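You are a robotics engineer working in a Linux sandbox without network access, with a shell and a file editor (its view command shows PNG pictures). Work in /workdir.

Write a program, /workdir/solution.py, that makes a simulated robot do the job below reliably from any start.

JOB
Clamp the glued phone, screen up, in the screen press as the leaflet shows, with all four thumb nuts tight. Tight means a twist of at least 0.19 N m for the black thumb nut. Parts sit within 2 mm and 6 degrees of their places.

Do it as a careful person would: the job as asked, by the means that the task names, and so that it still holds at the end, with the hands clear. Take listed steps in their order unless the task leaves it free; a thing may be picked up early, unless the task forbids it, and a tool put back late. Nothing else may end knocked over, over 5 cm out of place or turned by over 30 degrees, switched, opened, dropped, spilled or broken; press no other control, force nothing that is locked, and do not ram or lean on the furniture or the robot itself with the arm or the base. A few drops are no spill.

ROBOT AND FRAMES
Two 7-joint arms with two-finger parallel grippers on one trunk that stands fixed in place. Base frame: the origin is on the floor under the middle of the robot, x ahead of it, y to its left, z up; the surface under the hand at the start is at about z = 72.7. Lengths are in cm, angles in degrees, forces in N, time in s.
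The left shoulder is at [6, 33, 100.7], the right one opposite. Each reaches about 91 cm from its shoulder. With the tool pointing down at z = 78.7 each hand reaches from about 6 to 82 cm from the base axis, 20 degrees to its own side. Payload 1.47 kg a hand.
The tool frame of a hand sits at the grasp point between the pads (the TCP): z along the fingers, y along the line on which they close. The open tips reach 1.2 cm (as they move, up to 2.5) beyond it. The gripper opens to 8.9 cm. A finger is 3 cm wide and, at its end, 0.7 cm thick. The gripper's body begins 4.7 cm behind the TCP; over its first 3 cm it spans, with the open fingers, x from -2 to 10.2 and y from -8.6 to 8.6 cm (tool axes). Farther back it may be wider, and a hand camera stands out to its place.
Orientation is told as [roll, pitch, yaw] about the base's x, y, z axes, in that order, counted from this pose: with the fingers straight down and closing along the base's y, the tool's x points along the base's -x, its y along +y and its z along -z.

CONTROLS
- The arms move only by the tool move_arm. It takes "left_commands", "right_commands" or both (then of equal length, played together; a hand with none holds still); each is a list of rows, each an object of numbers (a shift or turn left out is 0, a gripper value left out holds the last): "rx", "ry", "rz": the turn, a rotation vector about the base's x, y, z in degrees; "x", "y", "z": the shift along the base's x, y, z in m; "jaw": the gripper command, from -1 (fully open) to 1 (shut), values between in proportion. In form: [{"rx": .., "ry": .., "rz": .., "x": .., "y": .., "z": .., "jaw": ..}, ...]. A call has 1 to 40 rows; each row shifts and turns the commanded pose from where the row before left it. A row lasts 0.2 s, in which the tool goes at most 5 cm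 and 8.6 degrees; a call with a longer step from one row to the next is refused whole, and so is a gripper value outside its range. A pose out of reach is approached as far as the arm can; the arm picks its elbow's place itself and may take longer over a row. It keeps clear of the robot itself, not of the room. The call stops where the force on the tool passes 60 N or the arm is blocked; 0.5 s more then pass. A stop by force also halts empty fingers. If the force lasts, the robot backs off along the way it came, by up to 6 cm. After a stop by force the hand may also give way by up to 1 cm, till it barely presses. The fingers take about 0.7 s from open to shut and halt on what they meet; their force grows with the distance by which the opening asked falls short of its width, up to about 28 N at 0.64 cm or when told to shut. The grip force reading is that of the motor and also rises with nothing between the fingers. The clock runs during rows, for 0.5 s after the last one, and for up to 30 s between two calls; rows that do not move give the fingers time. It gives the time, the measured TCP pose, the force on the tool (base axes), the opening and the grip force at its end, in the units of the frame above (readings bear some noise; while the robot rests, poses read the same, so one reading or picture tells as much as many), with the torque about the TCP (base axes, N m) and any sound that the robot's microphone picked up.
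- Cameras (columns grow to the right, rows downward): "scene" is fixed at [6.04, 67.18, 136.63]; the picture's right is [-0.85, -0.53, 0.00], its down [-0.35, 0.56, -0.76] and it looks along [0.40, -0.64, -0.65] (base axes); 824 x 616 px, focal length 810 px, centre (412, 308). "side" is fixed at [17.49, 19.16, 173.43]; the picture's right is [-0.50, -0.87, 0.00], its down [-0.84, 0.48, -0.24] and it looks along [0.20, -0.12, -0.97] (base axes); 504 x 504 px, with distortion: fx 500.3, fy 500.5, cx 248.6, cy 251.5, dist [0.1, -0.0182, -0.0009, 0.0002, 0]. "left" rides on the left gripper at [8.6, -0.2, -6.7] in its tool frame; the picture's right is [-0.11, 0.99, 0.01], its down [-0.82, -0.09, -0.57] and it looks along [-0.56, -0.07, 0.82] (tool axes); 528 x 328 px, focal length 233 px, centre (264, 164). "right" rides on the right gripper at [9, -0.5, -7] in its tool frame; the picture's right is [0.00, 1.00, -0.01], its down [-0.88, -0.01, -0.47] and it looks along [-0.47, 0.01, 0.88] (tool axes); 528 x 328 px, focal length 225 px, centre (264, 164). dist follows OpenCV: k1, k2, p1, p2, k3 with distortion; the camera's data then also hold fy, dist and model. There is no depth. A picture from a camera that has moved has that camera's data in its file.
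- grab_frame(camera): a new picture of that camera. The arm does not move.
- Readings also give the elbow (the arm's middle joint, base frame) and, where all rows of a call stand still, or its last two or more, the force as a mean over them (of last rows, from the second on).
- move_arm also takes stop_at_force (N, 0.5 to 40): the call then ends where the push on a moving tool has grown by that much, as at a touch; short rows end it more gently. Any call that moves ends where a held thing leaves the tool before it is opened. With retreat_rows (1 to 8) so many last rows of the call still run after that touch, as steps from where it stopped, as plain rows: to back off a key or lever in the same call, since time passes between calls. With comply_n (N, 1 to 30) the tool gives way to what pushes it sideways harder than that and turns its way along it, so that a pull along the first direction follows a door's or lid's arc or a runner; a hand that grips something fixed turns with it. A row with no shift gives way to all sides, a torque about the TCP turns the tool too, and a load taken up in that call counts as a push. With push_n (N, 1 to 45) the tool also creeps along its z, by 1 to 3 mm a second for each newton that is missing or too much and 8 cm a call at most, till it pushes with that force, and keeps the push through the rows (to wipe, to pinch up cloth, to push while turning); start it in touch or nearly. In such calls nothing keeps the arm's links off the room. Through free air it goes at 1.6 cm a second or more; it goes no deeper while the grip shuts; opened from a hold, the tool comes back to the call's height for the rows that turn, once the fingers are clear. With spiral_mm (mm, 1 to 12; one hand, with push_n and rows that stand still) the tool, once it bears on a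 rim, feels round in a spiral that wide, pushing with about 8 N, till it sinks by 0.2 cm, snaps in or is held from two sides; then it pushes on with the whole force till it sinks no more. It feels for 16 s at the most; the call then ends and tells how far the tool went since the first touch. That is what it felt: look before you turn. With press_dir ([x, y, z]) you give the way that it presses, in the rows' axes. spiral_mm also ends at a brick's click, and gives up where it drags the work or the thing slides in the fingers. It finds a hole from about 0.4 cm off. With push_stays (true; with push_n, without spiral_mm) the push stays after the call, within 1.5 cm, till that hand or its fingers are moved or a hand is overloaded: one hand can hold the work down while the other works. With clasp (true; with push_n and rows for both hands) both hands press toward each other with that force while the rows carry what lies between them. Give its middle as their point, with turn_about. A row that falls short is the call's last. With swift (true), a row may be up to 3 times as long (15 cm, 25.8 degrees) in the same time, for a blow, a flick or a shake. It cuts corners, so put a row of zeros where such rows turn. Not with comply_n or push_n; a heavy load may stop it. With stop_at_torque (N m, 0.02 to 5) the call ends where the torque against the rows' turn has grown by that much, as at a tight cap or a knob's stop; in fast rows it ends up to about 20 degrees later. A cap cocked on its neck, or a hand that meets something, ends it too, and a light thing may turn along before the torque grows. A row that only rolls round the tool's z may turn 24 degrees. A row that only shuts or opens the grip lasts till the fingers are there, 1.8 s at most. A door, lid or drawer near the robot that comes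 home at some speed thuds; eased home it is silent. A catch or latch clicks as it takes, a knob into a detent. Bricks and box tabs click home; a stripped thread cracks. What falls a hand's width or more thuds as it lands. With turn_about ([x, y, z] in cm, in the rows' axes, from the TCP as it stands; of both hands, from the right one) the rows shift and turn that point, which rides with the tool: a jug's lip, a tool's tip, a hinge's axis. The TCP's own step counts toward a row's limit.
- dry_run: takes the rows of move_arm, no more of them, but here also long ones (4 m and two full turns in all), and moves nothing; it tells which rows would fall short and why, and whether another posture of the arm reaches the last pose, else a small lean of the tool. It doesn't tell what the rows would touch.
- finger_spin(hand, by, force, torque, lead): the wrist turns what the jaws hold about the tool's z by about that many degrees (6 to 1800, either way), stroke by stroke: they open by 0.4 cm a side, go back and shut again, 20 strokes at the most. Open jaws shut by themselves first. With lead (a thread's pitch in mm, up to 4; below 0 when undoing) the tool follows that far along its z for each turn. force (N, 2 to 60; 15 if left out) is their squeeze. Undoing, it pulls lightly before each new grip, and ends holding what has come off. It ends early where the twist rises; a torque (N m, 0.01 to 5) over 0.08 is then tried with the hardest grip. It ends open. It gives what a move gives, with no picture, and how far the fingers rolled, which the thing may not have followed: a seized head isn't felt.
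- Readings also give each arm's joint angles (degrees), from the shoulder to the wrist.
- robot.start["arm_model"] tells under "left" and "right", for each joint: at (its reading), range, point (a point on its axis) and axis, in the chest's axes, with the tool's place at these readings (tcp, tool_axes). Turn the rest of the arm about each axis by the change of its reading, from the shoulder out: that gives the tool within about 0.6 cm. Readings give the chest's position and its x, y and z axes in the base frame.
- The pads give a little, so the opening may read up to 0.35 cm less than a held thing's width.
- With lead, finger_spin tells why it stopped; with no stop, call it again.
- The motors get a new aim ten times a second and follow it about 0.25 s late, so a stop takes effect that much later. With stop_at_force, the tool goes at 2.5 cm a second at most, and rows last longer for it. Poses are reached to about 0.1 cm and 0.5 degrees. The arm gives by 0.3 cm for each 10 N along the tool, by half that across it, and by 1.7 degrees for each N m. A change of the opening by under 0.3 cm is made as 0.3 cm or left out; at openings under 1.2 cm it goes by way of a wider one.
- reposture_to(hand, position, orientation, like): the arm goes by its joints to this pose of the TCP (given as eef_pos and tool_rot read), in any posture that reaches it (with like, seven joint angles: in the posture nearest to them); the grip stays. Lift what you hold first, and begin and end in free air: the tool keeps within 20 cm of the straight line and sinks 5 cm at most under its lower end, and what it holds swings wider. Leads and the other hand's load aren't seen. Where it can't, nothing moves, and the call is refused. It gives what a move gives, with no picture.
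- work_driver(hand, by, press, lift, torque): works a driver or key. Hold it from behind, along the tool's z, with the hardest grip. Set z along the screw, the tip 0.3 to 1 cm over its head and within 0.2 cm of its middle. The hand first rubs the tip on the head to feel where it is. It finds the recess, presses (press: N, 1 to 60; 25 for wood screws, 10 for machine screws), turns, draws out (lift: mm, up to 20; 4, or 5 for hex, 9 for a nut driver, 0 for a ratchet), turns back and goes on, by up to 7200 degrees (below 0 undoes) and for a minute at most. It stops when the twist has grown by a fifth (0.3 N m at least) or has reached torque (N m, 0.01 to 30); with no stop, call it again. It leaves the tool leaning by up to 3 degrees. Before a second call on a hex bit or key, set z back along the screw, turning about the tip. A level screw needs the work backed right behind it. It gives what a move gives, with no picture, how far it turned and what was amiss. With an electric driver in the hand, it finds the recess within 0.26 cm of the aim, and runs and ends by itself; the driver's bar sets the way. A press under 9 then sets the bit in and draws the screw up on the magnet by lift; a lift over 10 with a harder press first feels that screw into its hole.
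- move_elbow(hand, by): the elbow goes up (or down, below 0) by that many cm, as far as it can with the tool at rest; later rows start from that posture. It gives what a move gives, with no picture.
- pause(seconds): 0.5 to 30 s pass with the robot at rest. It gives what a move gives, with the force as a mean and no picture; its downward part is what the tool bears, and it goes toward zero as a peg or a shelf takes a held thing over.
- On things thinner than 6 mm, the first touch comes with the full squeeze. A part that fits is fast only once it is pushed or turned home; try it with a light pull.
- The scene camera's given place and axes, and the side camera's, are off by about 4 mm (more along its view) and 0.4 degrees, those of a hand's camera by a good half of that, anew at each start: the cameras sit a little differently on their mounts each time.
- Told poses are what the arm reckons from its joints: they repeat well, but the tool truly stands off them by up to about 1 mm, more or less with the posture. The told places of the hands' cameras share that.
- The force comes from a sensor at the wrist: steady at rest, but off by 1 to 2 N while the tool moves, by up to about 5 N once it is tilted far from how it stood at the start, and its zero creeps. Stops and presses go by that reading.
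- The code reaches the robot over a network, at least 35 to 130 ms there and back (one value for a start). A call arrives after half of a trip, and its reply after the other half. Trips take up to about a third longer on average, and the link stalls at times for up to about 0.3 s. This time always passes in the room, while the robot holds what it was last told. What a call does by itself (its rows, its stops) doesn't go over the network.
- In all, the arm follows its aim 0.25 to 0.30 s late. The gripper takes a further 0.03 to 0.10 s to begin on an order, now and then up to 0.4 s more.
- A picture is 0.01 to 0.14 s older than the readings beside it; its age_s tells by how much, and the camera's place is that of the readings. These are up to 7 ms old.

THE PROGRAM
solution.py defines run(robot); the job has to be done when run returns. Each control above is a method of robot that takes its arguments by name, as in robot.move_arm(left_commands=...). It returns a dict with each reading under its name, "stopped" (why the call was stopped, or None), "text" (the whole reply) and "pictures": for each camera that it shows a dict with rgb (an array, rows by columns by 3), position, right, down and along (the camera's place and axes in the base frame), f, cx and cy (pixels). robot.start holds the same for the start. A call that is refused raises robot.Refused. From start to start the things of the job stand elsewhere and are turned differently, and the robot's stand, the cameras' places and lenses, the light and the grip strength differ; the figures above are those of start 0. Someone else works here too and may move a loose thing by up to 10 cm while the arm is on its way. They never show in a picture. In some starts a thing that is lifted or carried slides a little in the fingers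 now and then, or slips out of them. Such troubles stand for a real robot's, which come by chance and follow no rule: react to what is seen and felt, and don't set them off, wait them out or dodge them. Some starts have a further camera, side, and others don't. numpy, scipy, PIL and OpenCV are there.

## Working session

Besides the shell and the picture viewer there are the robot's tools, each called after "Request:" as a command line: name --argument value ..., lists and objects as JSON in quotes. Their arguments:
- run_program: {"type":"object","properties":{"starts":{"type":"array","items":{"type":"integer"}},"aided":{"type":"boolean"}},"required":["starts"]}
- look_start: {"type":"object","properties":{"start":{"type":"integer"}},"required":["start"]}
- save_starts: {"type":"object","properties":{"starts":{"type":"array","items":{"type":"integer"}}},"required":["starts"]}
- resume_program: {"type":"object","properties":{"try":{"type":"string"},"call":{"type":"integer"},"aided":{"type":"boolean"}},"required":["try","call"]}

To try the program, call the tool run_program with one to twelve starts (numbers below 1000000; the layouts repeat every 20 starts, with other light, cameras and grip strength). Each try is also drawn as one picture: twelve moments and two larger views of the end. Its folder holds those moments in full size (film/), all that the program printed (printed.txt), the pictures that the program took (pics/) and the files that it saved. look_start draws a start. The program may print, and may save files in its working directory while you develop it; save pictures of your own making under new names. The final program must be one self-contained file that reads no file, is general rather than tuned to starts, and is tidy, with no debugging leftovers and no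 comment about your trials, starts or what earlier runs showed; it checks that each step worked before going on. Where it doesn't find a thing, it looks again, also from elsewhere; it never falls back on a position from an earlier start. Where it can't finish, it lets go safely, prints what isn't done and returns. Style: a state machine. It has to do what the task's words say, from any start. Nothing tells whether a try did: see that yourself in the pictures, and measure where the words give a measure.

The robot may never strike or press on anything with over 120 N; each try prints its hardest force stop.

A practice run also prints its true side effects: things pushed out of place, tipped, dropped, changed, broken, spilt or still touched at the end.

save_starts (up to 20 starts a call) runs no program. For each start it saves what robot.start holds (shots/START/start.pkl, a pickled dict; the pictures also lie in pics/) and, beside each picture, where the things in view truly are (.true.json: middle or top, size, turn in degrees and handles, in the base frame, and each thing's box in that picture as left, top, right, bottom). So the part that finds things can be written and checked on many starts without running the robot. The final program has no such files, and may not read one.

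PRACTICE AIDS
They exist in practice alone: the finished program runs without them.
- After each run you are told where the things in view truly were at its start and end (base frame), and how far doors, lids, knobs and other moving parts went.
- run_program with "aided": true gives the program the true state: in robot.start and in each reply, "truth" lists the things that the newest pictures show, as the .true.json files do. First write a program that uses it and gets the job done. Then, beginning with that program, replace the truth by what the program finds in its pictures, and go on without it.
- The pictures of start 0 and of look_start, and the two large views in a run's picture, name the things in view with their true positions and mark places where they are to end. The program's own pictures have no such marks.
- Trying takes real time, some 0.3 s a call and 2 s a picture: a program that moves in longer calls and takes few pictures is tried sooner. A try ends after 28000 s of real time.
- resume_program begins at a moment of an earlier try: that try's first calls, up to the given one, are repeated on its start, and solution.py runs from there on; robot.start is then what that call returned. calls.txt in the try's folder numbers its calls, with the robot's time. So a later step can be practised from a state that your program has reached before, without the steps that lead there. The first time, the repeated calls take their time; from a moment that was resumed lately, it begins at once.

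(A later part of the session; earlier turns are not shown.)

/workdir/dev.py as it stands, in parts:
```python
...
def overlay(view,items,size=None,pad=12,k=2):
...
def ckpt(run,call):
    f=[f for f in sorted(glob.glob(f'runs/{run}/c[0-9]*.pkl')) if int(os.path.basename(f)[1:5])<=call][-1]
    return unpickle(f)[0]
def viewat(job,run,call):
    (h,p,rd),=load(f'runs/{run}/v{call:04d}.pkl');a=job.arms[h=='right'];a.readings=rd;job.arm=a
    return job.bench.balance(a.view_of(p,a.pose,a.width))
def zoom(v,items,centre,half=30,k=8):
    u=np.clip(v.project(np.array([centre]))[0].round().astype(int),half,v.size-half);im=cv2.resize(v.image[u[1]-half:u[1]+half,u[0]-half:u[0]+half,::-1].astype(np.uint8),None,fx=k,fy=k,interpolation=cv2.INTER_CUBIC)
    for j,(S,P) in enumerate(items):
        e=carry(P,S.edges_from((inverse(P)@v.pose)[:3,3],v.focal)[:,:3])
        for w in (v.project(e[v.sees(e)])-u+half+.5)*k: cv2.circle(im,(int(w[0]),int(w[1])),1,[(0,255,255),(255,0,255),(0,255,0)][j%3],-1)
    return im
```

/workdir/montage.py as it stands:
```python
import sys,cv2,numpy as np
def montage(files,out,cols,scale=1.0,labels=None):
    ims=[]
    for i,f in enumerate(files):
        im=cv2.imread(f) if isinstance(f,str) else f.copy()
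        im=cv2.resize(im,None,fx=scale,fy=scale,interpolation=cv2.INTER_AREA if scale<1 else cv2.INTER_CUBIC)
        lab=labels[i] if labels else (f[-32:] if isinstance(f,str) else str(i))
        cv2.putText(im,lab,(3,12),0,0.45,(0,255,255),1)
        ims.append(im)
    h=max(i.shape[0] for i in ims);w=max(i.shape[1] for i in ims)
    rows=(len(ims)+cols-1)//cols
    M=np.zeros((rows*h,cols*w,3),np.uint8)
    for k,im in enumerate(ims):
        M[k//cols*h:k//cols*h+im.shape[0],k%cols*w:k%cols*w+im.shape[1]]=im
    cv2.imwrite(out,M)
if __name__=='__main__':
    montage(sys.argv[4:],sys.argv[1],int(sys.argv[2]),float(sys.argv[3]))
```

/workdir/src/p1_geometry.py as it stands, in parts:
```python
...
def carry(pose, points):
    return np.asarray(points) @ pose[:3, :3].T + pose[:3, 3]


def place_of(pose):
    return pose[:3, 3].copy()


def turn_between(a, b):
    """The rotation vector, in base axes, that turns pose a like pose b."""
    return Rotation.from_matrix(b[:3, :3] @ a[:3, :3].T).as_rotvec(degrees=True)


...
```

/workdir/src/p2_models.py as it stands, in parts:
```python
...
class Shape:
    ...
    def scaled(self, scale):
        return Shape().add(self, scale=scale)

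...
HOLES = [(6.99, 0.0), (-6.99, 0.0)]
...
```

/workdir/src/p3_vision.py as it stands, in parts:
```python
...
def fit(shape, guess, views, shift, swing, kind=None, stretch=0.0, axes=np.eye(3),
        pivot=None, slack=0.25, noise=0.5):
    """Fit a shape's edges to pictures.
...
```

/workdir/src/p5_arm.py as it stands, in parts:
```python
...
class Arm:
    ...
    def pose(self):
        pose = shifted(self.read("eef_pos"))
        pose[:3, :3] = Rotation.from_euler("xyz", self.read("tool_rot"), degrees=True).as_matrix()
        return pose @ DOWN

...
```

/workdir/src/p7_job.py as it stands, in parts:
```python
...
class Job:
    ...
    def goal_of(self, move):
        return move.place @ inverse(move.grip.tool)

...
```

```bash
cd /workdir && cat src/p5_arm.py src/p6_plan.py
```

```text
# ---------------------------------------------------------------- arms

DOWN = np.diag([-1.0, 1.0, -1.0, 1.0])  # the tool at roll, pitch and yaw 0
FULL_OPEN = 8.88


class Setback(Exception):
    """A step did not go as meant."""


def tool_pose(position, yaw, lean=0.0):
    """At yaw 180 the camera is on the far side of the hand; leaning raises it."""
    return level(position, yaw) @ DOWN @ turned(Y * lean)


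def tool_yaw(pose):
    return heading(pose[:3, 1]) - 90


def rows_for(poses):
    """Rows of move_arm that lead from the first of these poses through the others."""
    return [dict(zip(("x", "y", "z", "rx", "ry", "rz"),
                     np.r_[(place_of(b) - place_of(a)) / 100, turn_between(a, b)].tolist()))
            for a, b in zip(poses, poses[1:])]


class Arm:
    def __init__(self, robot, name):
        self.robot, self.name = robot, name
        self.side = 1 if name == "left" else -1
        self.shoulder = np.array([6.0, 33.0 * self.side, 100.7])
        self.home = tool_pose([38, 44 * self.side, 106], 180)
        self.readings = robot.start
        self.mount_error = np.eye(4)

    def read(self, key):
        return np.array(self.readings[f"{self.name}_{key}"], float)

    @property
    def pose(self):
        pose = shifted(self.read("eef_pos"))
        pose[:3, :3] = Rotation.from_euler("xyz", self.read("tool_rot"), degrees=True).as_matrix()
        return pose @ DOWN

    @property
    def width(self):
        return float(self.read("width"))

    def posture(self, pose):
        """With the elbow up: the reach to spare, the wrist's bend and its twist from the middle."""
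        axis = pose[:3, 2]
        wrist = place_of(pose) - 24.7 * axis - self.shoulder
        forearm = wrist
        for _ in range(3):
            joint = wrist - 7.6 * unit(forearm - axis * (forearm @ axis))
            span, out = np.linalg.norm(joint), unit(joint)
            droop = np.arccos(min((span ** 2 + 35.2 ** 2 - 29.8 ** 2) / (70.4 * span), 1)) + 0.22
            forearm = np.cos(droop) * out - np.sin(droop) * unit(Z - out * out[2])
        return min(63.8 - span, span - 18), angle_between(forearm, axis), heading(forearm @ pose[:3, :3])

    def between(self, start, goal, step=3.5, turn=7.5):
        """Poses along a straight way that turns the hand the way its last joint can."""
        spin = wrap(tool_yaw(goal) - tool_yaw(start))
        swing = turn_between(start, turned(-Z * spin) @ goal)
        way, origin = place_of(goal) - place_of(start), place_of(start)

        def poses(spin, count):
            return [shifted(way * s) @ turned(Z * spin * s, origin) @ turned(swing * s, origin)
                    @ start for s in np.linspace(0, 1, count + 1)]

        def worst_twist(spin):
            return np.abs(np.unwrap([self.posture(p)[2] for p in poses(spin, 10)], period=360)).max()

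        if abs(spin) > 15 or np.linalg.norm(way) > 15:
            spin = min(spin, spin - 360 * np.sign(spin), key=worst_twist)
        steps = max(np.linalg.norm(way) / step, (abs(spin) + np.linalg.norm(swing)) / turn)
        return poses(spin, int(steps) + 1)[1:]

    def call(self, control, **arguments):
        """Use a control; gives why it was stopped, or None."""
        self.readings = getattr(self.robot, control)(**arguments)
        return self.readings["stopped"]

    def play(self, rows, **options):
        for first in range(0, len(rows), 40):
            stopped = self.call("move_arm", **{f"{self.name}_commands": rows[first:first + 40]},
                                **options)
            if stopped:
                return stopped
        return None

    def follow(self, poses, width=None, **options):
        """Go through the poses and come to rest; gives why it was stopped, or None."""
        rows = rows_for([self.pose] + poses) + [{}, {}]
        if width is not None:
            rows[0]["jaw"] = float(np.clip(1 - 2 * width / FULL_OPEN, -1, 1))
        return self.play(rows, **options)

    def go(self, goal, width=None, step=3.5, **options):
        return self.follow(self.between(self.pose, goal, step), width, **options)

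    def feel(self, goal, force=5.0, step=0.12, **options):
        """Go slowly toward the goal; tells whether something was met."""
        return bool(self.go(goal, step=step, stop_at_force=force, **options))

    def set_width(self, width):
        self.follow([], width)

    def can_follow(self, poses):
        picks = np.unique(np.linspace(0, len(poses) - 1, 40).round().astype(int))
        rows = rows_for([self.pose] + [poses[i] for i in picks])
        try:
            reply = self.robot.dry_run(**{f"{self.name}_commands": rows})
        except self.robot.Refused:
            return False
        if "every row" not in reply["text"]: log("dry", reply["text"][:300])  #DBG
        return f"{self.name} hand would fall short" not in reply

    def picture(self):
        return self.robot.grab_frame(camera=self.name)["pictures"][self.name]

    def view_of(self, picture, pose, width):
        view = View(picture, camera_pose(picture) @ self.mount_error)
        view.covers.append((finger_shape(width), pose, 0.02))
        return view

    def look(self):
        return self.view_of(self.picture(), self.pose, self.width)

    def calibrate(self, shots):
        """Find how the camera truly sits from the fingers in its (picture, pose, width) shots."""
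        mounts = [inverse(pose) @ camera_pose(picture) for picture, pose, _ in shots]
        views = [View(picture, mount) for (picture, _, _), mount in zip(shots, mounts)]
        mount = mounts[0]
        fingers = fit([finger_outline(width) for _, _, width in shots], np.eye(4), views,
                      (0.15, 0.15, 0.3), 0.2, axes=mount[:3, :3], pivot=place_of(mount),
                      slack=0.1, noise=0.8)
        if fingers.score > 0.6:
            self.mount_error = inverse(fingers.pose @ mount) @ mount
        log("mount", self.name, place_of(self.mount_error), turn_between(np.eye(4), self.mount_error), fingers.score)  #DBG

    def unwind(self):
        """From anywhere in free air, take the usual posture at the resting place."""
        turn = Rotation.from_matrix((self.home @ DOWN)[:3, :3]).as_euler("xyz", degrees=True)
        self.call("reposture_to", hand=self.name, position=place_of(self.home).tolist(),
                  orientation=turn.tolist(), like=[-20, -35, 0, 135, 0, 75, -20])


# ---------------------------------------------------------------- planning

WIDTHS = dict(dowel=0.75, mould=5.6, phone=5.56, pad=5.4, sleeve=1.7, plate=1.42, washer=2.09,
              nut=2.8)
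# Heights of the fingers' lowest corner above a part's underside, the better first.
TIP_HEIGHTS = dict(dowel=(1.1, 1.6), mould=(-0.15, 0.06), phone=(0.1, 0.3), pad=(0.06,),
                   sleeve=(0.3, 1.0), plate=(1.1,), washer=(-0.2, 0.06), nut=(0.3, 0.85))
PLAY = 1.2  # by so much the fingers open wider than a part
RELAY_COST = 8.0


@dataclass(eq=False)
class Grip:
    tool: np.ndarray  # the tool's pose in the part's frame
    cost: float
    overhang: float  # how far the fingers reach below the upright part


@dataclass
class Move:
    """A part's way from where it lies to its seat, or to a place from where it gets there."""
    cost: float
    arm: Arm
    grip: Grip
    part: Part
    pick: np.ndarray  # poses of the tool
    place: np.ndarray
    seat: int = None


def lying(kind, scale):
    """The pose of a dowel or sleeve on its side, along x, in the frame of the spot under it."""
    return (shifted(Z * WIDTHS[kind] * scale / 2) @ turned(Y * 90)
            @ shifted(-Z * HEIGHTS[kind] * scale / 2))


def grips_for(kind, scale):
    tip = tip_reach(WIDTHS[kind] * scale) + SKIN
    top = part_shape(kind).cloud[:, 2].max() * scale

    def by_corner(x, height, lean):
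        return tool_pose([x, 0, height], 180, lean) @ shifted([1.5 if lean >= 0 else -1.5, 0, -tip])

    tools = []
    for lean, (rank, low) in itertools.product((0, 10, 20, 30), enumerate(TIP_HEIGHTS[kind])):
        slope = max(np.tan(np.radians(lean)), 0.01)
        tool = by_corner(-min(1.5, 0.4 * (top - low) / slope), low, lean)
        for along in (0,) if kind in ROUND else (0, -1.2, 1.2):
            tools.append((shifted(X * along) @ tool, lean / 15 + rank + abs(along)))
    if kind == "phone":
        tools += [(turned(Z * 180) @ tool, cost) for tool, cost in tools]
    if kind in ("dowel", "sleeve"):
        # Taken with the hand leaning back, a lying part stands once the hand leans far forward.
        end = (2.2 if kind == "dowel" else 1.75) - top / 2
        for x, lean in ((end, -28), (-1.5, 0), (-0.6, 15), (-0.2, 30)):
            tools.append((inverse(lying(kind, scale)) @ by_corner(x, 0.06, lean), 2 + abs(lean) / 10))
    corners = [[-1.5, 0, tip], [1.5, 0, tip]]
    return [Grip(tool, cost, max(0, 0.05 - carry(tool, corners)[:, 2].min())) for tool, cost in tools]


def symmetries(kind):
    spins = [turned(Z * a) for a in range(0, 360, 15 if kind in ROUND else 180)]
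    if kind in ("dowel", "sleeve"):
        spins += [turned(X * 180, Z * HEIGHTS[kind] / 2) @ spin for spin in spins]
    return spins[:1] if kind == "phone" else spins


def gap_to(boxes, points):
    """The least distance from boxes to points that are given in the boxes' frame."""
    outside = np.maximum(np.abs(points[:, None] - boxes[:, :3]) - boxes[:, 3:], 0)
    return np.sqrt((outside ** 2).sum(2).min(initial=100.0))


def corners_of(boxes):
    return (boxes[:, None, :3] + boxes[:, None, 3:] * lattice(*[(-1, 1)] * 3)).reshape(-1, 3)


class Planner:
    """Chooses hand and grip so that the hand reaches, and stays clear of, everything."""

    def __init__(self, bench, arms, kind):
        self.bench, self.arms, self.kind = bench, arms, kind
        self.grips = grips_for(kind, bench.scale)
        self.width = WIDTHS[kind] * bench.scale

    def crowding(self, tool, obstacles):
        """What it costs that things are near the hand in this pose; infinite if they touch it."""
        fingers = finger_boxes(self.width, PLAY) + [0, 0, SKIN, 0, 0, 0]
        tips, body = carry(tool, corners_of(fingers)), carry(tool, corners_of(HAND_BOXES))
        local = carry(inverse(tool), obstacles)
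        near = (obstacles[:, 2] > tips[:, 2].min() - 0.02) & (np.abs(local[:, 0]) < 3)
        room = min(gap_to(fingers, local[near]),
                   gap_to(HAND_BOXES, local[obstacles[:, 2] > body[:, 2].min() - 1.5]) - 0.3)
        points = np.vstack([tips + 0.1 * Z, body - 0.4 * Z])
        if room < 0.05 or (points[:, 2] < self.bench.ground(points)).any():
            return np.inf
        return 4 * max(0, 0.8 - room)

    def holds(self, pose, but=None, guided=False):
        """For each (arm, grip) that can hold a part in this pose: the cost and the tool's pose.

        A part that is guided may be let go a little above the pose.
        """
        obstacles = self.bench.obstacles(but)
        obstacles = obstacles[np.linalg.norm((obstacles - place_of(pose))[:, :2], axis=1) < 24]
        found = {}
        for grip, spin in itertools.product(self.grips, symmetries(self.kind)):
            tool = shifted(Z * grip.overhang * guided) @ pose @ spin @ grip.tool
            if abs(tool[2, 1]) > 0.25 or tool[2, 2] > -0.4 or tool[2, 0] < -0.52:
                continue
            costs = {arm: self.strain(arm, tool) for arm in self.arms}
            if min(costs.values()) < np.inf:
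                crowding = self.crowding(tool, obstacles)
                for arm, cost in costs.items():
                    if cost + crowding < found.get((arm, grip), (np.inf,))[0]:
                        found[arm, grip] = cost + crowding, tool
        return found

    @staticmethod
    def strain(arm, tool):
        spare, bend, twist = arm.posture(tool)
        across = -arm.side * tool[1, 3]
        if spare < 0.5 or not 12 < bend < 115 or abs(twist) > 166 or across > 26:
            return np.inf
        return ((twist / 130) ** 2 + max(0, abs(twist) - 145) / 8 + max(0, 4 - spare) / 3
                + max(0, 25 - bend) / 8 + max(0, across - 5) / 10)

    def goals(self):
        """For each (arm, grip): the cost, the tool's pose and the number of the best free seat."""
        found = {}
        for number in self.bench.free_seats(self.kind):
            for key, (cost, tool) in self.holds(self.bench.seat(self.kind, number), guided=True).items():
                if cost < found.get(key, (np.inf,))[0]:
                    found[key] = cost, tool, number
        return found

    def spots(self, part):
        """Poses in which a part can be set down, to be taken anew."""
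        bench, kind = self.bench, self.kind
        places = [(x, y) for x in (-5.5, -8.0, -14.5) for y in (-32, -25, -19, -13, 0, 13, 19, 25)]
        places += [riser[:2] for riser in RISERS]
        rests = [turned(Z * a) for a in range(0, 360 if kind == "phone" else 180, 45)]
        if kind in ("dowel", "sleeve") and tilt_of(part.pose) > 45:
            places = [(0, 0), (-11, 0), (-6.5, 13), (-6.5, 22), (-3.5, -26)] + places[-4:]
            rests = [rest @ lying(kind, bench.scale) for rest in rests]
            if kind == "dowel":  # by a rim, since the fingers that stand it up reach below it
                for side in (-1, 1):
                    yield bench.at(0.7 - PRESS[2], 2.3 * side, 0)
                    yield bench.at(0, side * (PRESS[3] - 0.7), 0)
                    for x in (-10, -6, 2):
                        yield bench.at(x, TRAY[1] + side * (TRAY[3] - 0.7), TRAY_TOP)
        elif kind in ROUND:
            rests = rests[:1]
        obstacles, cloud = bench.obstacles(part), bench.shapes[kind].cloud
        box = np.r_[bench.shapes[kind].middle, np.ptp(cloud, axis=0) / 2 + 1.5 * Z][None]
        for (x, y), rest in itertools.product(places, rests):
            pose = bench.at(x, y, 0)
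            pose[2, 3] = floor = bench.ground(place_of(pose)[None])[0]
            higher = obstacles[obstacles[:, 2] > floor + 0.05]
            if gap_to(box, carry(inverse(pose @ rest), higher)) > 0.7:
                yield pose @ rest

    def moves(self, part, relays=0):
        """The first moves of the ways that bring a part to a seat with so many stops."""
        goals = self.goals()
        stops = [self.holds(spot, part) for spot in self.spots(part)] if relays else []
        for _ in range(relays):
            onward, goals = goals, {}
            for holds in stops:
                rest = min((cost + key[1].cost + onward[key][0] for key, (cost, _) in holds.items()
                            if key in onward), default=np.inf)
                for key, (cost, tool) in holds.items():
                    if cost + rest + RELAY_COST < goals.get(key, (np.inf,))[0]:
                        goals[key] = cost + rest + RELAY_COST, tool, None
        return [Move(cost + grip.cost + goals[arm, grip][0], arm, grip, part, tool, *goals[arm, grip][1:])
                for (arm, grip), (cost, tool) in self.holds(part.pose, part).items()
                if (arm, grip) in goals]
```

```bash
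cd /workdir && cat src/p7_job.py; cat build.sh dbg.py dev.py last.py
```

```text
# ---------------------------------------------------------------- the job

class State(Enum):
    SURVEY = auto()
    CHOOSE = auto()
    SEARCH = auto()
    PICK = auto()
    SET_ASIDE = auto()
    INSERT = auto()
    TIGHTEN = auto()
    CHECK = auto()
    RECOVER = auto()
    FINISH = auto()
    END = auto()


class Job:
    """A state machine: each state is the method of its name, which gives the next state."""

    def __init__(self, robot):
        self.robot = robot
        self.arms = [Arm(robot, "left"), Arm(robot, "right")]
        self.arm = self.arms[0]  # the one at work; the other rests
        self.bench = self.move = None
        self.held = None  # the pose of the part in the hand, in the tool frame
        self.setbacks = 0  # since the last part was fitted

    def run(self, state=State.SURVEY):
        while state is not State.END:
            log("STATE", state.name); checkpoint(self, state)  #DBG
            try:
                state = getattr(self, state.name.lower())()
            except (Setback, self.robot.Refused) as trouble:
                print(f"{state.name.lower()}: {trouble}")
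                log("SETBACK", trouble)  #DBG
                self.setbacks += 1
                state = (State.END if state is State.FINISH else
                         State.RECOVER if self.setbacks < MAX_SETBACKS else State.FINISH)

    # ------------------------------------------------------------ means

    @property
    def kind(self):
        """The kind of part that the leaflet calls for next."""
        return next((kind for kind in ORDER if self.bench.free_seats(kind)), None)

    def aloft(self, pose):
        """The pose, raised till hand and part pass over the studs."""
        return shifted(Z * max(0, self.bench.kit[2, 3] + 10.5 - pose[2, 3])) @ pose

    def route(self, arm, start, goal):
        """Poses from the start to above the goal, over the kit and clear of the leaflet."""
        for back in (0, 7, 14):
            stops = [start, self.aloft(start), self.aloft(goal)]
            if back:
                stops[2:2] = [shifted(-X * back) @ stop for stop in stops[1:]]
            poses = [pose for a, b in zip(stops, stops[1:]) for pose in arm.between(a, b)]
            gaps = [gap_to(HAND_BOXES, carry(inverse(pose), self.bench.leaflet)) for pose in poses]
            if min(gaps) > min(2.0, gaps[0] - 0.1, gaps[-1] - 0.1):
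                break
        return poses

    def travel(self, goal, width=None):
        stopped = self.arm.follow(self.route(self.arm, self.arm.pose, goal), width)
        self.arrive(self.aloft(goal), stopped)

    def approach(self, goal, width=None):
        """Go straight to a pose among the things, with nothing to be touched on the way."""
        self.arrive(goal, self.arm.go(goal, width, step=0.4, stop_at_force=5))

    def arrive(self, goal, stopped):
        pose = self.arm.pose
        if stopped or distance(pose, goal) > 0.6 or np.linalg.norm(turn_between(pose, goal)) > 3:
            log("short", place_of(pose), place_of(goal), turn_between(pose, goal), self.arm.read("joint angles"))  #DBG
            raise Setback(stopped or "the hand fell short")

    def use(self, arm):
        if arm is not self.arm:
            self.travel(self.arm.home)
            self.arm = arm

    def look(self):
        return self.bench.balance(self.arm.look())

    def overview(self, arm, offset=0.0):
        """Pictures of this arm's half of the bench, from above."""
        self.use(arm)
        views = []
        for x, y in ((-16, 4), (-16, 26), (2, 24), (2, 4)):
            camera = place_of(self.bench.at(x + offset, (y + offset) * arm.side, 27))
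            camera[1] = arm.side * max(arm.side * camera[1], -12)
            poses = [tool_pose(camera + X * dx, yaw, lean) @ shifted([-9, 0, 7]) for dx in (0, 4, -4, 8, -8)
                     for lean in (22, 12, 32, 0) for yaw in (180, 180 - 35 * arm.side)]
            pose = next((pose for pose in poses if Planner.strain(arm, pose) < 2.0), None)
            if pose is not None:
                self.travel(pose, FULL_OPEN)
                views.append(self.look())
        return views

    def sight_kit(self, view, near):
        """The kit's pose as the picture shows it about a place on it."""
        bench = self.bench
        view = copy.copy(view)
        view.covers = view.covers + [(bench.shapes[p.kind], p.pose, 0.05) for p in bench.fitted + bench.loose]
        if self.held is not None:
            view.covers.append((bench.shapes[self.move.part.kind], self.arm.pose @ self.held, 0.15))
        shape = bench.press if distance(near, bench.kit) < 11 else bench.fixed
        found = fit(shape, bench.kit, [view], (0.2, 0.2, 0.05), (0.2, 0.2, 0.4), pivot=place_of(near))
        log("kit", carry(found.pose @ inverse(bench.kit), place_of(near)) - place_of(near), turn_between(bench.kit, found.pose), found.score, round(found.length))  #DBG
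        if found.score < 0.55:
            raise Setback("the press is not to be made out")
        return found.pose

    def sight_held(self, view):
        """Measure how the part sits in the hand."""
        tool, kind = self.arm.pose, self.move.part.kind
        fits = [fit(self.bench.shapes[kind], tool @ self.held, [view], shift, swing, kind, axes=tool[:3, :3])
                for shift, swing in (((0.12, 0.06, 0.08), (0.7, 1.0, 1.0)), ((0.5, 0.06, 0.4), (1.5, 6.0, 1.5)))]
        for f in fits: log("held", place_of(inverse(tool) @ f.pose) - place_of(self.held), turn_between(self.held, inverse(tool) @ f.pose), f.score, round(f.length))  #DBG
        found = fits[1] if fits[1].score > fits[0].score + 0.08 else fits[0]
        self.held = inverse(tool) @ found.pose

    def tool_for(self, goal):
        """The tool's pose that brings the held part to a pose."""
        part = self.arm.pose @ self.held
        turn = (swing_between(part[:3, 2], goal[:3, 2]) if self.move.part.kind in ROUND
                else turn_between(part, goal))
        return shifted(place_of(goal) - place_of(part)) @ turned(turn, place_of(part)) @ self.arm.pose

    def line_up(self, goal, height):
        """Bring the held part so high above its goal; gives the tool's pose for the goal."""
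        for _ in range(4):
            view = self.look()
            self.sight_held(view)
            seen = self.sight_kit(view, goal) @ inverse(self.bench.kit)
            aim = shifted(carry(seen, place_of(goal))) @ turned(Z * yaw_of(seen)) @ shifted(-place_of(goal)) @ goal
            tool = self.tool_for(aim)
            hover = shifted(Z * height) @ tool
            log("line", place_of(hover) - place_of(self.arm.pose), turn_between(self.arm.pose, hover))  #DBG
            if distance(hover, self.arm.pose) < 0.25 and np.linalg.norm(turn_between(hover, self.arm.pose)) < 2:
                break
            self.approach(shifted(Z * max(0, self.arm.pose[2, 3] - hover[2, 3] - 1)) @ hover)
            self.approach(hover)
        return tool

    def release(self):
        self.arm.set_width(WIDTHS[self.move.part.kind] * self.bench.scale + PLAY - 0.3)
        self.held = None

    # ------------------------------------------------------------ states

    def survey(self):
        """Calibrate the cameras, find the kit and the leaflet, and feel how high the press is."""
        for arm in self.arms:
            way = place_of(arm.home) - 7 * arm.side * Y - place_of(arm.pose)
            arm.follow([shifted(way * s) @ arm.pose for s in spread(0, 1, 4 / (1 + np.linalg.norm(way)))[1:]])
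        for arm in self.arms:
            arm.unwind()
        views = []
        for arm in self.arms:
            shots = []
            for x, y, lean, width in ((56, 26, 25, FULL_OPEN), (58, 8, 30, 1.2), (50, 2, 15, 4.0), (46, 16, 10, 6.5)):
                arm.go(tool_pose([x, y * arm.side, 103], 180, lean), width)
                shots.append((arm.picture(), arm.pose, arm.width))
            arm.go(arm.home)
            arm.calibrate(shots)
            views += [arm.view_of(*shot) for shot in shots]
        bench = Bench.find(views)
        if bench is None or not bench.find_leaflet(views[1::4]):
            raise Setback("the press or its leaflet is not to be seen")
        self.bench = bench
        log("bench", place_of(bench.kit), yaw_of(bench.kit), bench.scale)  #DBG
        bench.find_table([bench.balance(view) for view in views])

        tip = shifted([1.5, 0, -tip_reach(1.2) - SKIN])
        self.arm, touch = min(((arm, tool_pose(place_of(bench.at(-3, 0, 0)), 180 + yaw_of(bench.kit), lean) @ tip)
                               for arm in self.arms for lean in (0, 15, 30)), key=lambda way: Planner.strain(*way))
        self.travel(touch, 6.5)
        views = [self.look()]
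        self.approach(shifted(Z * 1.2) @ touch, 1.2)
        if not self.arm.feel(shifted(-Z * 1.2) @ touch, 3, 0.07):
            raise Setback("the press is not to be felt")
        bench.kit[2, 3] = (self.arm.pose @ inverse(tip))[2, 3]
        self.travel(shifted([-2, 0, 12]) @ touch, FULL_OPEN)
        views.append(self.look())
        found = fit(bench.press, bench.kit, views, (0.3, 0.3, 0), (0.2, 0.2, 0.5), stretch=0.02, pivot=place_of(bench.kit))
        bench.set_kit(level(place_of(found.pose), yaw_of(found.pose)), bench.scale * found.scale)
        log("bench", place_of(bench.kit), yaw_of(bench.kit), bench.scale, found.score)  #DBG
        return State.SEARCH

    def search(self):
        """Look over the whole bench, each time from other places."""
        offset = (0, -4, 4)[self.setbacks % 3]
        arms = sorted(self.arms, key=lambda arm: arm is not self.arm)
        self.bench.take_stock([view for arm in arms for view in self.overview(arm, offset)])
        return State.CHOOSE

    def choose(self):
        """Decide which part goes next, with which hand and grip."""
        if self.kind is None:
            return State.FINISH
        planner = Planner(self.bench, self.arms, self.kind)
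        parts = [part for part in self.bench.loose if part.kind == self.kind]
        for relays in range(3):
            moves = [move for part in parts for move in planner.moves(part, relays)]
            for move in sorted(moves, key=lambda move: move.cost)[:8]:
                self.use(move.arm)
                poses = (self.route(move.arm, move.arm.pose, move.pick) + [move.pick] * 3
                         + self.route(move.arm, move.pick, move.place) + [move.place])
                if move.arm.can_follow(poses):
                    self.move = move
                    log("MOVE", self.kind, move.arm.name, move.cost, "relays", relays, self.bench.middle(move.part), "yaw/lean", np.array([tool_yaw(move.pick) % 360, np.degrees(np.arcsin(move.pick[2, 0])), tool_yaw(move.place) % 360, np.degrees(np.arcsin(move.place[2, 0]))]), "seat", move.seat, place_of(move.place))  #DBG
                    return State.PICK
        raise Setback(f"no {self.kind} is within reach" if parts else f"no {self.kind} is to be seen")

    def pick(self):
        arm, bench, move = self.arm, self.bench, self.move
        part, width = move.part, WIDTHS[move.part.kind] * bench.scale
        grasp = inverse(part.pose) @ move.pick
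        upright = turned(Y * max(0, -np.degrees(np.arcsin(move.pick[2, 0]))))
        self.travel(move.pick @ upright, min(width + 3, FULL_OPEN))
        views = []
        for doubt, height in ((2.0, 3.0), (0.7, None)):
            views.append(self.look())
            seen = bench.measure(part, bench.blind(part.kind, views), doubt)
            latest = bench.measure(seen, bench.blind(part.kind, views[-1:]), 0.3)
            log("seen", bench.middle(seen) - bench.middle(part), tilt_of(seen.pose), np.array(seen.detail), bench.middle(latest) - bench.middle(seen), latest.quality)  #DBG
            if latest.quality < SURE:
                raise Setback(f"the {part.kind} is not where it was seen")
            part.pose = seen.pose
            if height:
                self.approach(shifted(Z * height) @ part.pose @ grasp @ upright)
        tool = part.pose @ grasp
        self.approach(shifted(Z * 2.5) @ tool, width + PLAY)
        arm.feel(tool, 4, 0.25)
        log("down", place_of(arm.pose) - place_of(tool))  #DBG
        if distance(arm.pose, tool) > 0.3:
            raise Setback(f"something is in the way of the fingers at the {part.kind}")
        arm.set_width(max(width - (0.4 if part.kind == "pad" else 0.9), 0))
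        log("grip", arm.width - width, arm.read("grip_force"), arm.read("force"))  #DBG
        if not -0.45 < arm.width - width < 0.2:
            raise Setback(f"the fingers did not get the {part.kind}")
        self.held = inverse(arm.pose) @ part.pose
        bench.loose.remove(part)
        arm.go(shifted(Z * 1.5) @ arm.pose, step=0.4)
        return State.SET_ASIDE if move.seat is None else State.INSERT

    def goal_of(self, move):
        return move.place @ inverse(move.grip.tool)

    def set_aside(self):
        move = self.move
        goal = self.goal_of(move)
        self.travel(move.place)
        tool = self.line_up(goal, 1.2)
        self.approach(shifted(Z * 0.5) @ tool)
        self.arm.feel(shifted(-Z * 0.5) @ tool, 3, 0.06)
        log("aside", place_of(self.arm.pose) - place_of(tool))  #DBG
        self.release()
        self.bench.loose.append(Part(move.part.kind, goal))
        self.arm.go(shifted(Z * 3) @ self.arm.pose, step=0.6)
        return State.CHOOSE

    def insert(self):
        arm, bench, move = self.arm, self.bench, self.move
        kind, goal = move.part.kind, self.goal_of(move)
        self.travel(move.place)
        depth = bench.entry(kind) - goal[2, 3]
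        tool = self.line_up(goal, depth + 0.8)
        for height in (0.5, 0.3):
            self.approach(shifted(Z * (depth + height)) @ tool)
            log("hover", place_of(arm.pose) - place_of(tool) - Z * depth)  #DBG
        arm.feel(shifted(-Z * 0.3) @ tool, 6)
        log("sunk", place_of(arm.pose) - place_of(tool), "depth", depth, arm.read("force"))  #DBG
        if kind == "nut":
            return State.TIGHTEN
        if arm.pose[2, 3] - tool[2, 3] > 0.4:
            return State.END
        self.release()
        bench.fitted.append(Part(kind, bench.seat(kind, move.seat), seat=move.seat))
        arm.go(shifted(Z * 3) @ arm.pose, step=0.6)
        return State.CHECK

    def check(self):
        self.travel(self.arm.pose, FULL_OPEN)
        self.look()
        self.setbacks = 0
        return State.CHOOSE

    def tighten(self):
        return State.END

    def recover(self):
        return State.END

    def finish(self):
        return State.END


MAX_SETBACKS = 8


def run(robot):
    robot = Counted(robot)  #DBG
    if RESUME: return resume(robot)  #DBG
    Job(robot).run()
#!/bin/bash
# [R=checkpoint] build.sh [extra.py] : debug build
cd /workdir
cat src/p1*.py dbg.py src/p[2-9]*.py $1 > solution.py
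if [ -n "$R" ]; then sed -i "s#^RESUME = None#RESUME = '/workdir/$(ls $R | tail -1)'#" solution.py; fi
python -m py_compile solution.py
import pickle, time, os
np.set_printoptions(precision=2, suppress=True, linewidth=250)
CALLS = [0]
def log(*a):
    with open("log.txt", "a") as f:
        print(f"[{CALLS[0]}]", *[round(float(x), 3) if isinstance(x, (float, np.floating)) else x for x in a], file=f)
class Counted:
    def __init__(s, r):
        s.r, s.start, s.Refused, s.last = r, r.start, r.Refused, r.start
    def __getattr__(s, n):
        if n.startswith('__'): raise AttributeError(n)
        def f(**k):
            CALLS[0] += 1
            o = getattr(s.r, n)(**k)
            if n == "grab_frame":
                pickle.dump(dict(o, last={k: v for k, v in s.last.items() if k != "pictures"}), open(f"v{CALLS[0]:04d}.pkl", "wb"))
            elif n != "dry_run":
                s.last = o
                if o["stopped"]: log("  stop:", o["stopped"][:170])
            return o
        return f
RESUME = None
def checkpoint(job, state):
    r = job.robot
    for o in [job] + job.arms: o.robot = None
    for a in job.arms: a.readings = {k: v for k, v in a.readings.items() if k != "pictures"}
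    class P(pickle.Pickler):
        def persistent_id(s, o):
            return o.__name__ if isinstance(o, type) and globals().get(o.__name__) is o else None
    P(open(f"c{CALLS[0]:04d}_{state.name}.pkl", "wb")).dump((job, state.name, CALLS[0]))
    for o in [job] + job.arms: o.robot = r
def unpickle(f):
    class U(pickle.Unpickler):
        def persistent_load(s, n): return globals()[n]
    return U(open(f, "rb")).load()
def restore(robot):
    job, state, CALLS[0] = unpickle(RESUME)
    for o in [job] + job.arms: o.robot = robot
    for a in job.arms: a.readings = robot.start if "left_eef_pos" in robot.start else a.readings
    return job, State[state]
def resume(robot):
    job, state = restore(robot)
    job.run(state)
import glob,pickle,json,os,sys,time
exec(''.join(open(f).read() for f in sorted(glob.glob('/workdir/src/p*.py'))))
exec(open('/workdir/dbg.py').read())
from montage import montage
np.set_printoptions(precision=2,suppress=True,linewidth=200)
def overlay(view,items,size=None,pad=12,k=2):
    P=[]
    for shape,pose in items:
        e=shape.edges_from((inverse(pose)@view.pose)[:3,3],view.focal);p=carry(pose,e[:,:3]);P.append(view.project(p[view.sees(p)]))
    im=np.clip(view.image[...,::-1],0,255).astype(np.uint8);lo=np.zeros(2)
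    if size and len(P[0]):
        lo=np.maximum(P[0].min(0)-pad,0).astype(int);hi=(P[0].max(0)+pad).astype(int);im=im[lo[1]:hi[1],lo[0]:hi[0]]
    if size: k=size/max(im.shape)
    im=cv2.resize(im,None,fx=k,fy=k,interpolation=cv2.INTER_CUBIC)
    for j,uv in enumerate(P):
        for q in (uv-lo+.5)*k: cv2.circle(im,(int(q[0]),int(q[1])),1 if k>3 else 0,[(0,255,255),(255,0,255),(0,255,0)][j%3],-1)
    return im
DOWN_=np.diag([-1.,1.,-1.,1.])
def toolpose(rd,h):
    p=shifted(rd[h+'_eef_pos']);p[:3,:3]=Rotation.from_euler('xyz',rd[h+'_tool_rot'],degrees=True).as_matrix();return p@DOWN_
def load(pattern):
    out=[]
    for f in sorted(glob.glob(pattern)):
        d=pickle.load(open(f,'rb'));(h,p),=d['pictures'].items();out.append((h,p,d['last']))
    return out
def calib(D):
    M=inverse(toolpose(D[0][2],D[0][0]))@camera_pose(D[0][1])
    F=fit([finger_outline(rd[h+'_width']) for h,p,rd in D],np.eye(4),[View(p,M) for h,p,rd in D],(0.15,0.15,0.3),0.15,axes=M[:3,:3],pivot=place_of(M),slack=0.1,noise=1.0)
    return inverse(M)@inverse(F.pose)@M
def mkviews(D,E):
    V=[]
    for h,p,rd in D:
        v=View(p,camera_pose(p)@E);v.covers.append((finger_shape(rd[h+'_width']),toolpose(rd,h),0.15));V.append(v)
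    return V
def survey(s):
    V=[]
    for c in 'lr':
        D=load(f'runs/006_start{s}/{c}?.pkl');V+=mkviews(D,calib(D))
    return V
NAMES={'brass dowel':'dowel','blue mould':'mould','glued phone':'phone','foam pad':'pad','clear pressure plate':'plate','red stop sleeve':'sleeve','white washer':'washer','black thumb nut':'nut'}
def truth(s):
    T={}
    for f in glob.glob(f'shots/{s}/pics/*.true.json'):
        for t in json.load(open(f))['things']:
            if t['name'] in NAMES: T[tuple(t['centre'])]=t
    return list(T.values())
def bench(s):
    V=survey(s);kit,sc=pickle.load(open(f'tmp/kit{s}.pkl','rb'))
    kit[2,3]={1:74.6,5:72.9,8:74.42,9:72.92,10:73.2,13:74.27}[s]+1.335*sc-.15
    k=fit(tray_shape().add(press_shape()).scaled(sc),kit,V,(.2,.2,0),(0,0,.3),stretch=.01,slack=1.)
    B=Bench(k.pose,sc*k.scale)
    for v in V: B.balance(v)
    return B,V
def log(*a): print(*a)
def ckpt(run,call):
    f=[f for f in sorted(glob.glob(f'runs/{run}/c[0-9]*.pkl')) if int(os.path.basename(f)[1:5])<=call][-1]
    return unpickle(f)[0]
def viewat(job,run,call):
    (h,p,rd),=load(f'runs/{run}/v{call:04d}.pkl');a=job.arms[h=='right'];a.readings=rd;job.arm=a
    return job.bench.balance(a.view_of(p,a.pose,a.width))
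def zoom(v,items,centre,half=30,k=8):
    u=np.clip(v.project(np.array([centre]))[0].round().astype(int),half,v.size-half);im=cv2.resize(v.image[u[1]-half:u[1]+half,u[0]-half:u[0]+half,::-1].astype(np.uint8),None,fx=k,fy=k,interpolation=cv2.INTER_CUBIC)
    for j,(S,P) in enumerate(items):
        e=carry(P,S.edges_from((inverse(P)@v.pose)[:3,3],v.focal)[:,:3])
        for w in (v.project(e[v.sees(e)])-u+half+.5)*k: cv2.circle(im,(int(w[0]),int(w[1])),1,[(0,255,255),(255,0,255),(0,255,0)][j%3],-1)
    return im
import sys,glob,pickle,cv2
from montage import montage
d=sys.argv[1];F=sorted(glob.glob(f'runs/{d}/v*.pkl'))
if len(sys.argv)>3 or int(sys.argv[2])>0: F=[f for f in F if str(int(f[-8:-4])) in sys.argv[2:]]
else: F=F[int(sys.argv[2]):]
montage([list(pickle.load(open(f,'rb'))['pictures'].values())[0]['rgb'][...,::-1] for f in F],'tmp/m.png',2 if len(F)<5 else 3,1.4 if len(F)<3 else 1.0,[f[-8:-4] for f in F])
```

View /workdir/start0/pics/000_scene.png

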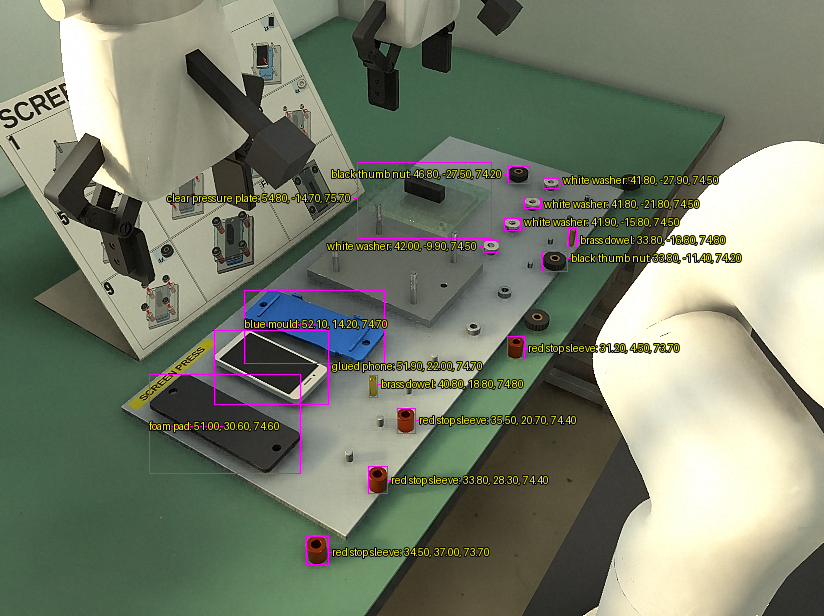

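```bash
cd /workdir && ls; ls runs; tail -30 runs/009_start0/log.txt; cat runs/010_start0/log.txt; cat x6.py; ls runs/009_start0
```

```text
__pycache__
ba.py
build.sh
crops.py
dbg.py
dev.py
fing.py
fingfit.py
last.py
meas.py
montage.py
ortho.py
perr.py
pics
runs
shots
solution.py
src
start0
t1.py
t10.py
t11.py
t12.py
t13.py
t14.py
t2.py
t3.py
t4.py
t5.py
t6.py
t7.py
t8.py
t9.py
tmp
x1.py
x2.py
x3.py
x4.py
x5.py
x6.py
xlib.py
002_start1
004_start0
005_start0
006_start1
006_start10
006_start13
006_start5
006_start8
006_start9
007_start0
008_start0
009_start0
010_start0
[28] bench [49.9   0.51 74.68] -0.302 0.996 0.955
[28] STATE SEARCH
[45] stock mould [52.21 14.27 74.48] t3 q0.72
[45] stock phone [51.95 22.   74.63] t0 q0.88
[45] stock pad [51.09 30.48 74.51] t1 q0.93
[45] stock nut [ 46.97 -27.52  74.33] t1 q1.00 [ 33.82 -11.5   74.15] t1 q0.88 [ 32.75 -35.43  73.6 ] t2 q0.75 [31.17 -1.05 73.31] t1 q0.71
[45] stock plate [ 54.97 -14.68  74.65] t1 q0.81
[45] stock sleeve [35.53 20.7  74.23] t0 q0.97 [34.53 37.07 73.47] t0 q0.94 [31.21  4.44 73.49] t0 q0.93 [33.83 28.35 74.24] t0 q0.91
[45] stock washer [ 41.98 -27.99  74.53] t0 q0.80 [ 41.98 -21.95  74.52] t0 q0.67 [42.07 -9.97 74.35] t0 q0.67 [ 42.06 -15.91  74.39] t1 q0.63
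[45] stock dowel [40.83 18.8  74.66] t0 q0.92 [ 33.84 -16.92  74.67] t0 q0.87
[45] STATE CHOOSE
[47] MOVE dowel left 0.024 relays 0 [40.83 18.8  74.66] yaw/lean [164.7   0.  119.7   0. ] seat 1 [42.94  0.54 77.54]
[47] STATE PICK
[49] seen [ 0.03  0.02 -0.01] 0.0 [1.   0.72] [-0.    0.   -0.01] 1.0
[51] seen [-0.01 -0.01 -0.02] 0.0 [1.   0.75] [-0.01 -0.   -0.01] 1.0
[53] down [-0.04  0.   -0.04]
[54] grip 0.003 27.7 [-0.1  0.2  0.2]
[55] STATE INSERT
[57] held [-0.07 -0.01  0.01] [-0.39 -0.31  0.01] 0.928 66
[57] held [-0.16  0.01  0.12] [-1.08  0.61  0.04] 0.961 66
[57] kit [-0.06 -0.   -0.07] [ 0.15 -0.09 -0.16] 0.943 913
[57] line [-0.09 -0.04 -6.05] [ 0.43  0.03 -0.  ]
[60] held [ 0.06  0.02 -0.02] [-0.4   0.54  0.01] 0.885 69
[60] held [ 0.13  0.02 -0.07] [-0.48  0.77  0.01] 0.904 67
[60] kit [-0.09  0.05 -0.11] [ 0.36 -0.14 -0.45] 0.823 769
[60] line [ 0.07  0.04 -0.03] [0.32 0.09 0.  ]
[61] hover [0.02 0.01 0.55]
[62] hover [-0.01 -0.04  0.22]
[63]   stop: stopped in row 7 (left hand): the force on the tool changed by as much as was asked; the commanded pose now lies on the row's line, as far along as the tool got
[63] sunk [ 0.04 -0.05  0.82] depth 0.846 [ 0.1 -0.1  0.4]
[56]   stop: stopped in row 5 (left hand): it sank and bears again, or is held from two sides; the commanded pose is now the measured one
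def run(robot):
    robot=Counted(robot);job,_=restore(robot);a=job.arm;p0=a.pose
    a.play([{}]*5,push_n=15,spiral_mm=3);print(a.readings['text'][:900]);print(place_of(a.pose)-place_of(p0));a.picture()
c0000_SURVEY.pkl
c0028_SEARCH.pkl
c0045_CHOOSE.pkl
c0047_PICK.pkl
c0055_INSERT.pkl
calls.txt
film
film.png
log.txt
pics
printed.txt
solution.py
v0006.pkl
v0008.pkl
v0010.pkl
v0012.pkl
v0015.pkl
v0017.pkl
v0019.pkl
v0021.pkl
v0024.pkl
v0028.pkl
v0030.pkl
v0032.pkl
v0034.pkl
v0036.pkl
v0039.pkl
v0041.pkl
v0043.pkl
v0045.pkl
v0049.pkl
v0051.pkl
v0057.pkl
v0060.pkl
```

```bash
cd /workdir && cat > t15.py <<'EOF'
from dev import *
run='009_start0';ims=[]
for c in (57,60):
    job=ckpt(run,c);v=viewat(job,run,c);B=job.bench
    goal=job.goal_of(job.move)
    v2=copy.copy(v);v2.covers=v.covers+[(B.shapes['dowel'],job.arm.pose@job.held,.15)]
    for name,kw in (('z0',dict(shift=(.2,.2,0),swing=(.2,.2,.4),stretch=.01)),('z0 nos',dict(shift=(.2,.2,0),swing=(.2,.2,.4))),('z0 notilt',dict(shift=(.2,.2,0),swing=(0,0,.4),stretch=.01)),('free',dict(shift=(.2,.2,.3),swing=(1,1,1)))):
        f=fit(B.press,B.kit,[v2],pivot=place_of(goal),**kw)
        print(c,name,carry(f.pose,np.array([*HOLES[1],0])*B.scale*f.scale),turn_between(B.kit,f.pose),f.scale,f.score)
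    print('tool',place_of(job.arm.pose),'dowel',place_of(job.arm.pose@job.held))
    ims.append(overlay(v2,[(B.press.scaled(f.scale),f.pose)],k=2))
    ims.append(zoom(v,[(B.press.scaled(f.scale),f.pose),(B.shapes['dowel'],job.arm.pose@job.held)],place_of(job.arm.pose@job.held),40,8))
montage(ims,'tmp/m.png',2,1.0)
EOF
python t15.py; cat runs/010_start0/printed.txt
```

```text
57 z0 [42.9   0.51 74.68] [ 0.15 -0.12 -0.18] 0.9952299677119223 0.9417353428855352
57 z0 nos [42.89  0.49 74.68] [0.05 0.2  0.02] 1.0 0.904017815850837
57 z0 notilt [42.9   0.51 74.68] [ 0.    0.   -0.13] 0.9966638245837433 0.9366171326987317
57 free [42.88  0.54 74.59] [ 0.18 -0.14 -0.19] 1.0 0.9428871810818941
tool [42.94  0.55 85.13] dowel [43.    0.48 81.46]
60 z0 [42.9   0.52 74.68] [ 0.37 -0.16 -0.46] 0.9895611641809285 0.8240125637950354
60 z0 nos [42.89  0.49 74.68] [0.09 0.19 0.02] 1.0 0.933951145136897
60 z0 notilt [42.89  0.48 74.68] [ 0.    0.   -0.09] 0.9972356408791423 0.9116804647630543
60 free [42.85  0.6  74.55] [ 0.43 -0.17 -0.48] 1.0 0.8253415792554654
tool [42.73  0.55 79.06] dowel [42.8   0.53 75.39]
t: 131.2
left_eef_pos: [42.98, 0.34, 77.92]
left_tool_rot: [-0.2, -1.6, 119.5]
left_force: [0.0, -0.2, 0.3]
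left_mean force: [-0.07, -0.97, 8.33]
left_ft_torque: [-0.04, 0.02, -0.01]
left_width: 0.75
left_grip_force: 28.3
left_joint angles: [25.8, 23.0, 16.1, 121.5, -11.2, 38.2, -10.8]
left_elbow: [19.92, 24.7, 125.7]
right_eef_pos: [37.96, -43.97, 106.01]
right_tool_rot: [-0.2, 0.1, -179.9]
right_force: [0.0, 0.2, -0.1]
right_mean force: [-0.07, 0.11, -0.03]
right_ft_torque: [-0.03, 0.0, -0.02]
right_width: 8.85
right_grip_force: 0.1
right_joint angles: [-25.0, -27.7, 4.6, 127.8, 2.4, 79.8, -21.4]
right_elbow: [-2.0, -28.78, 129.11]
left joints allow a turn about the tool's z of: [200.0, -230.0]
the left tool went since the first touch: [0.15, -0.16, -0.3]
chest position: [0.01, -0.0, 100.68]
chest axes: [[1.0, 0.0, 0.0], [0.0, 1.0, 0.0], [0.0, 0.0, 1.0]]
stopped in row 5 (left hand): i
[ 0.13 -0.17 -0.28]
```

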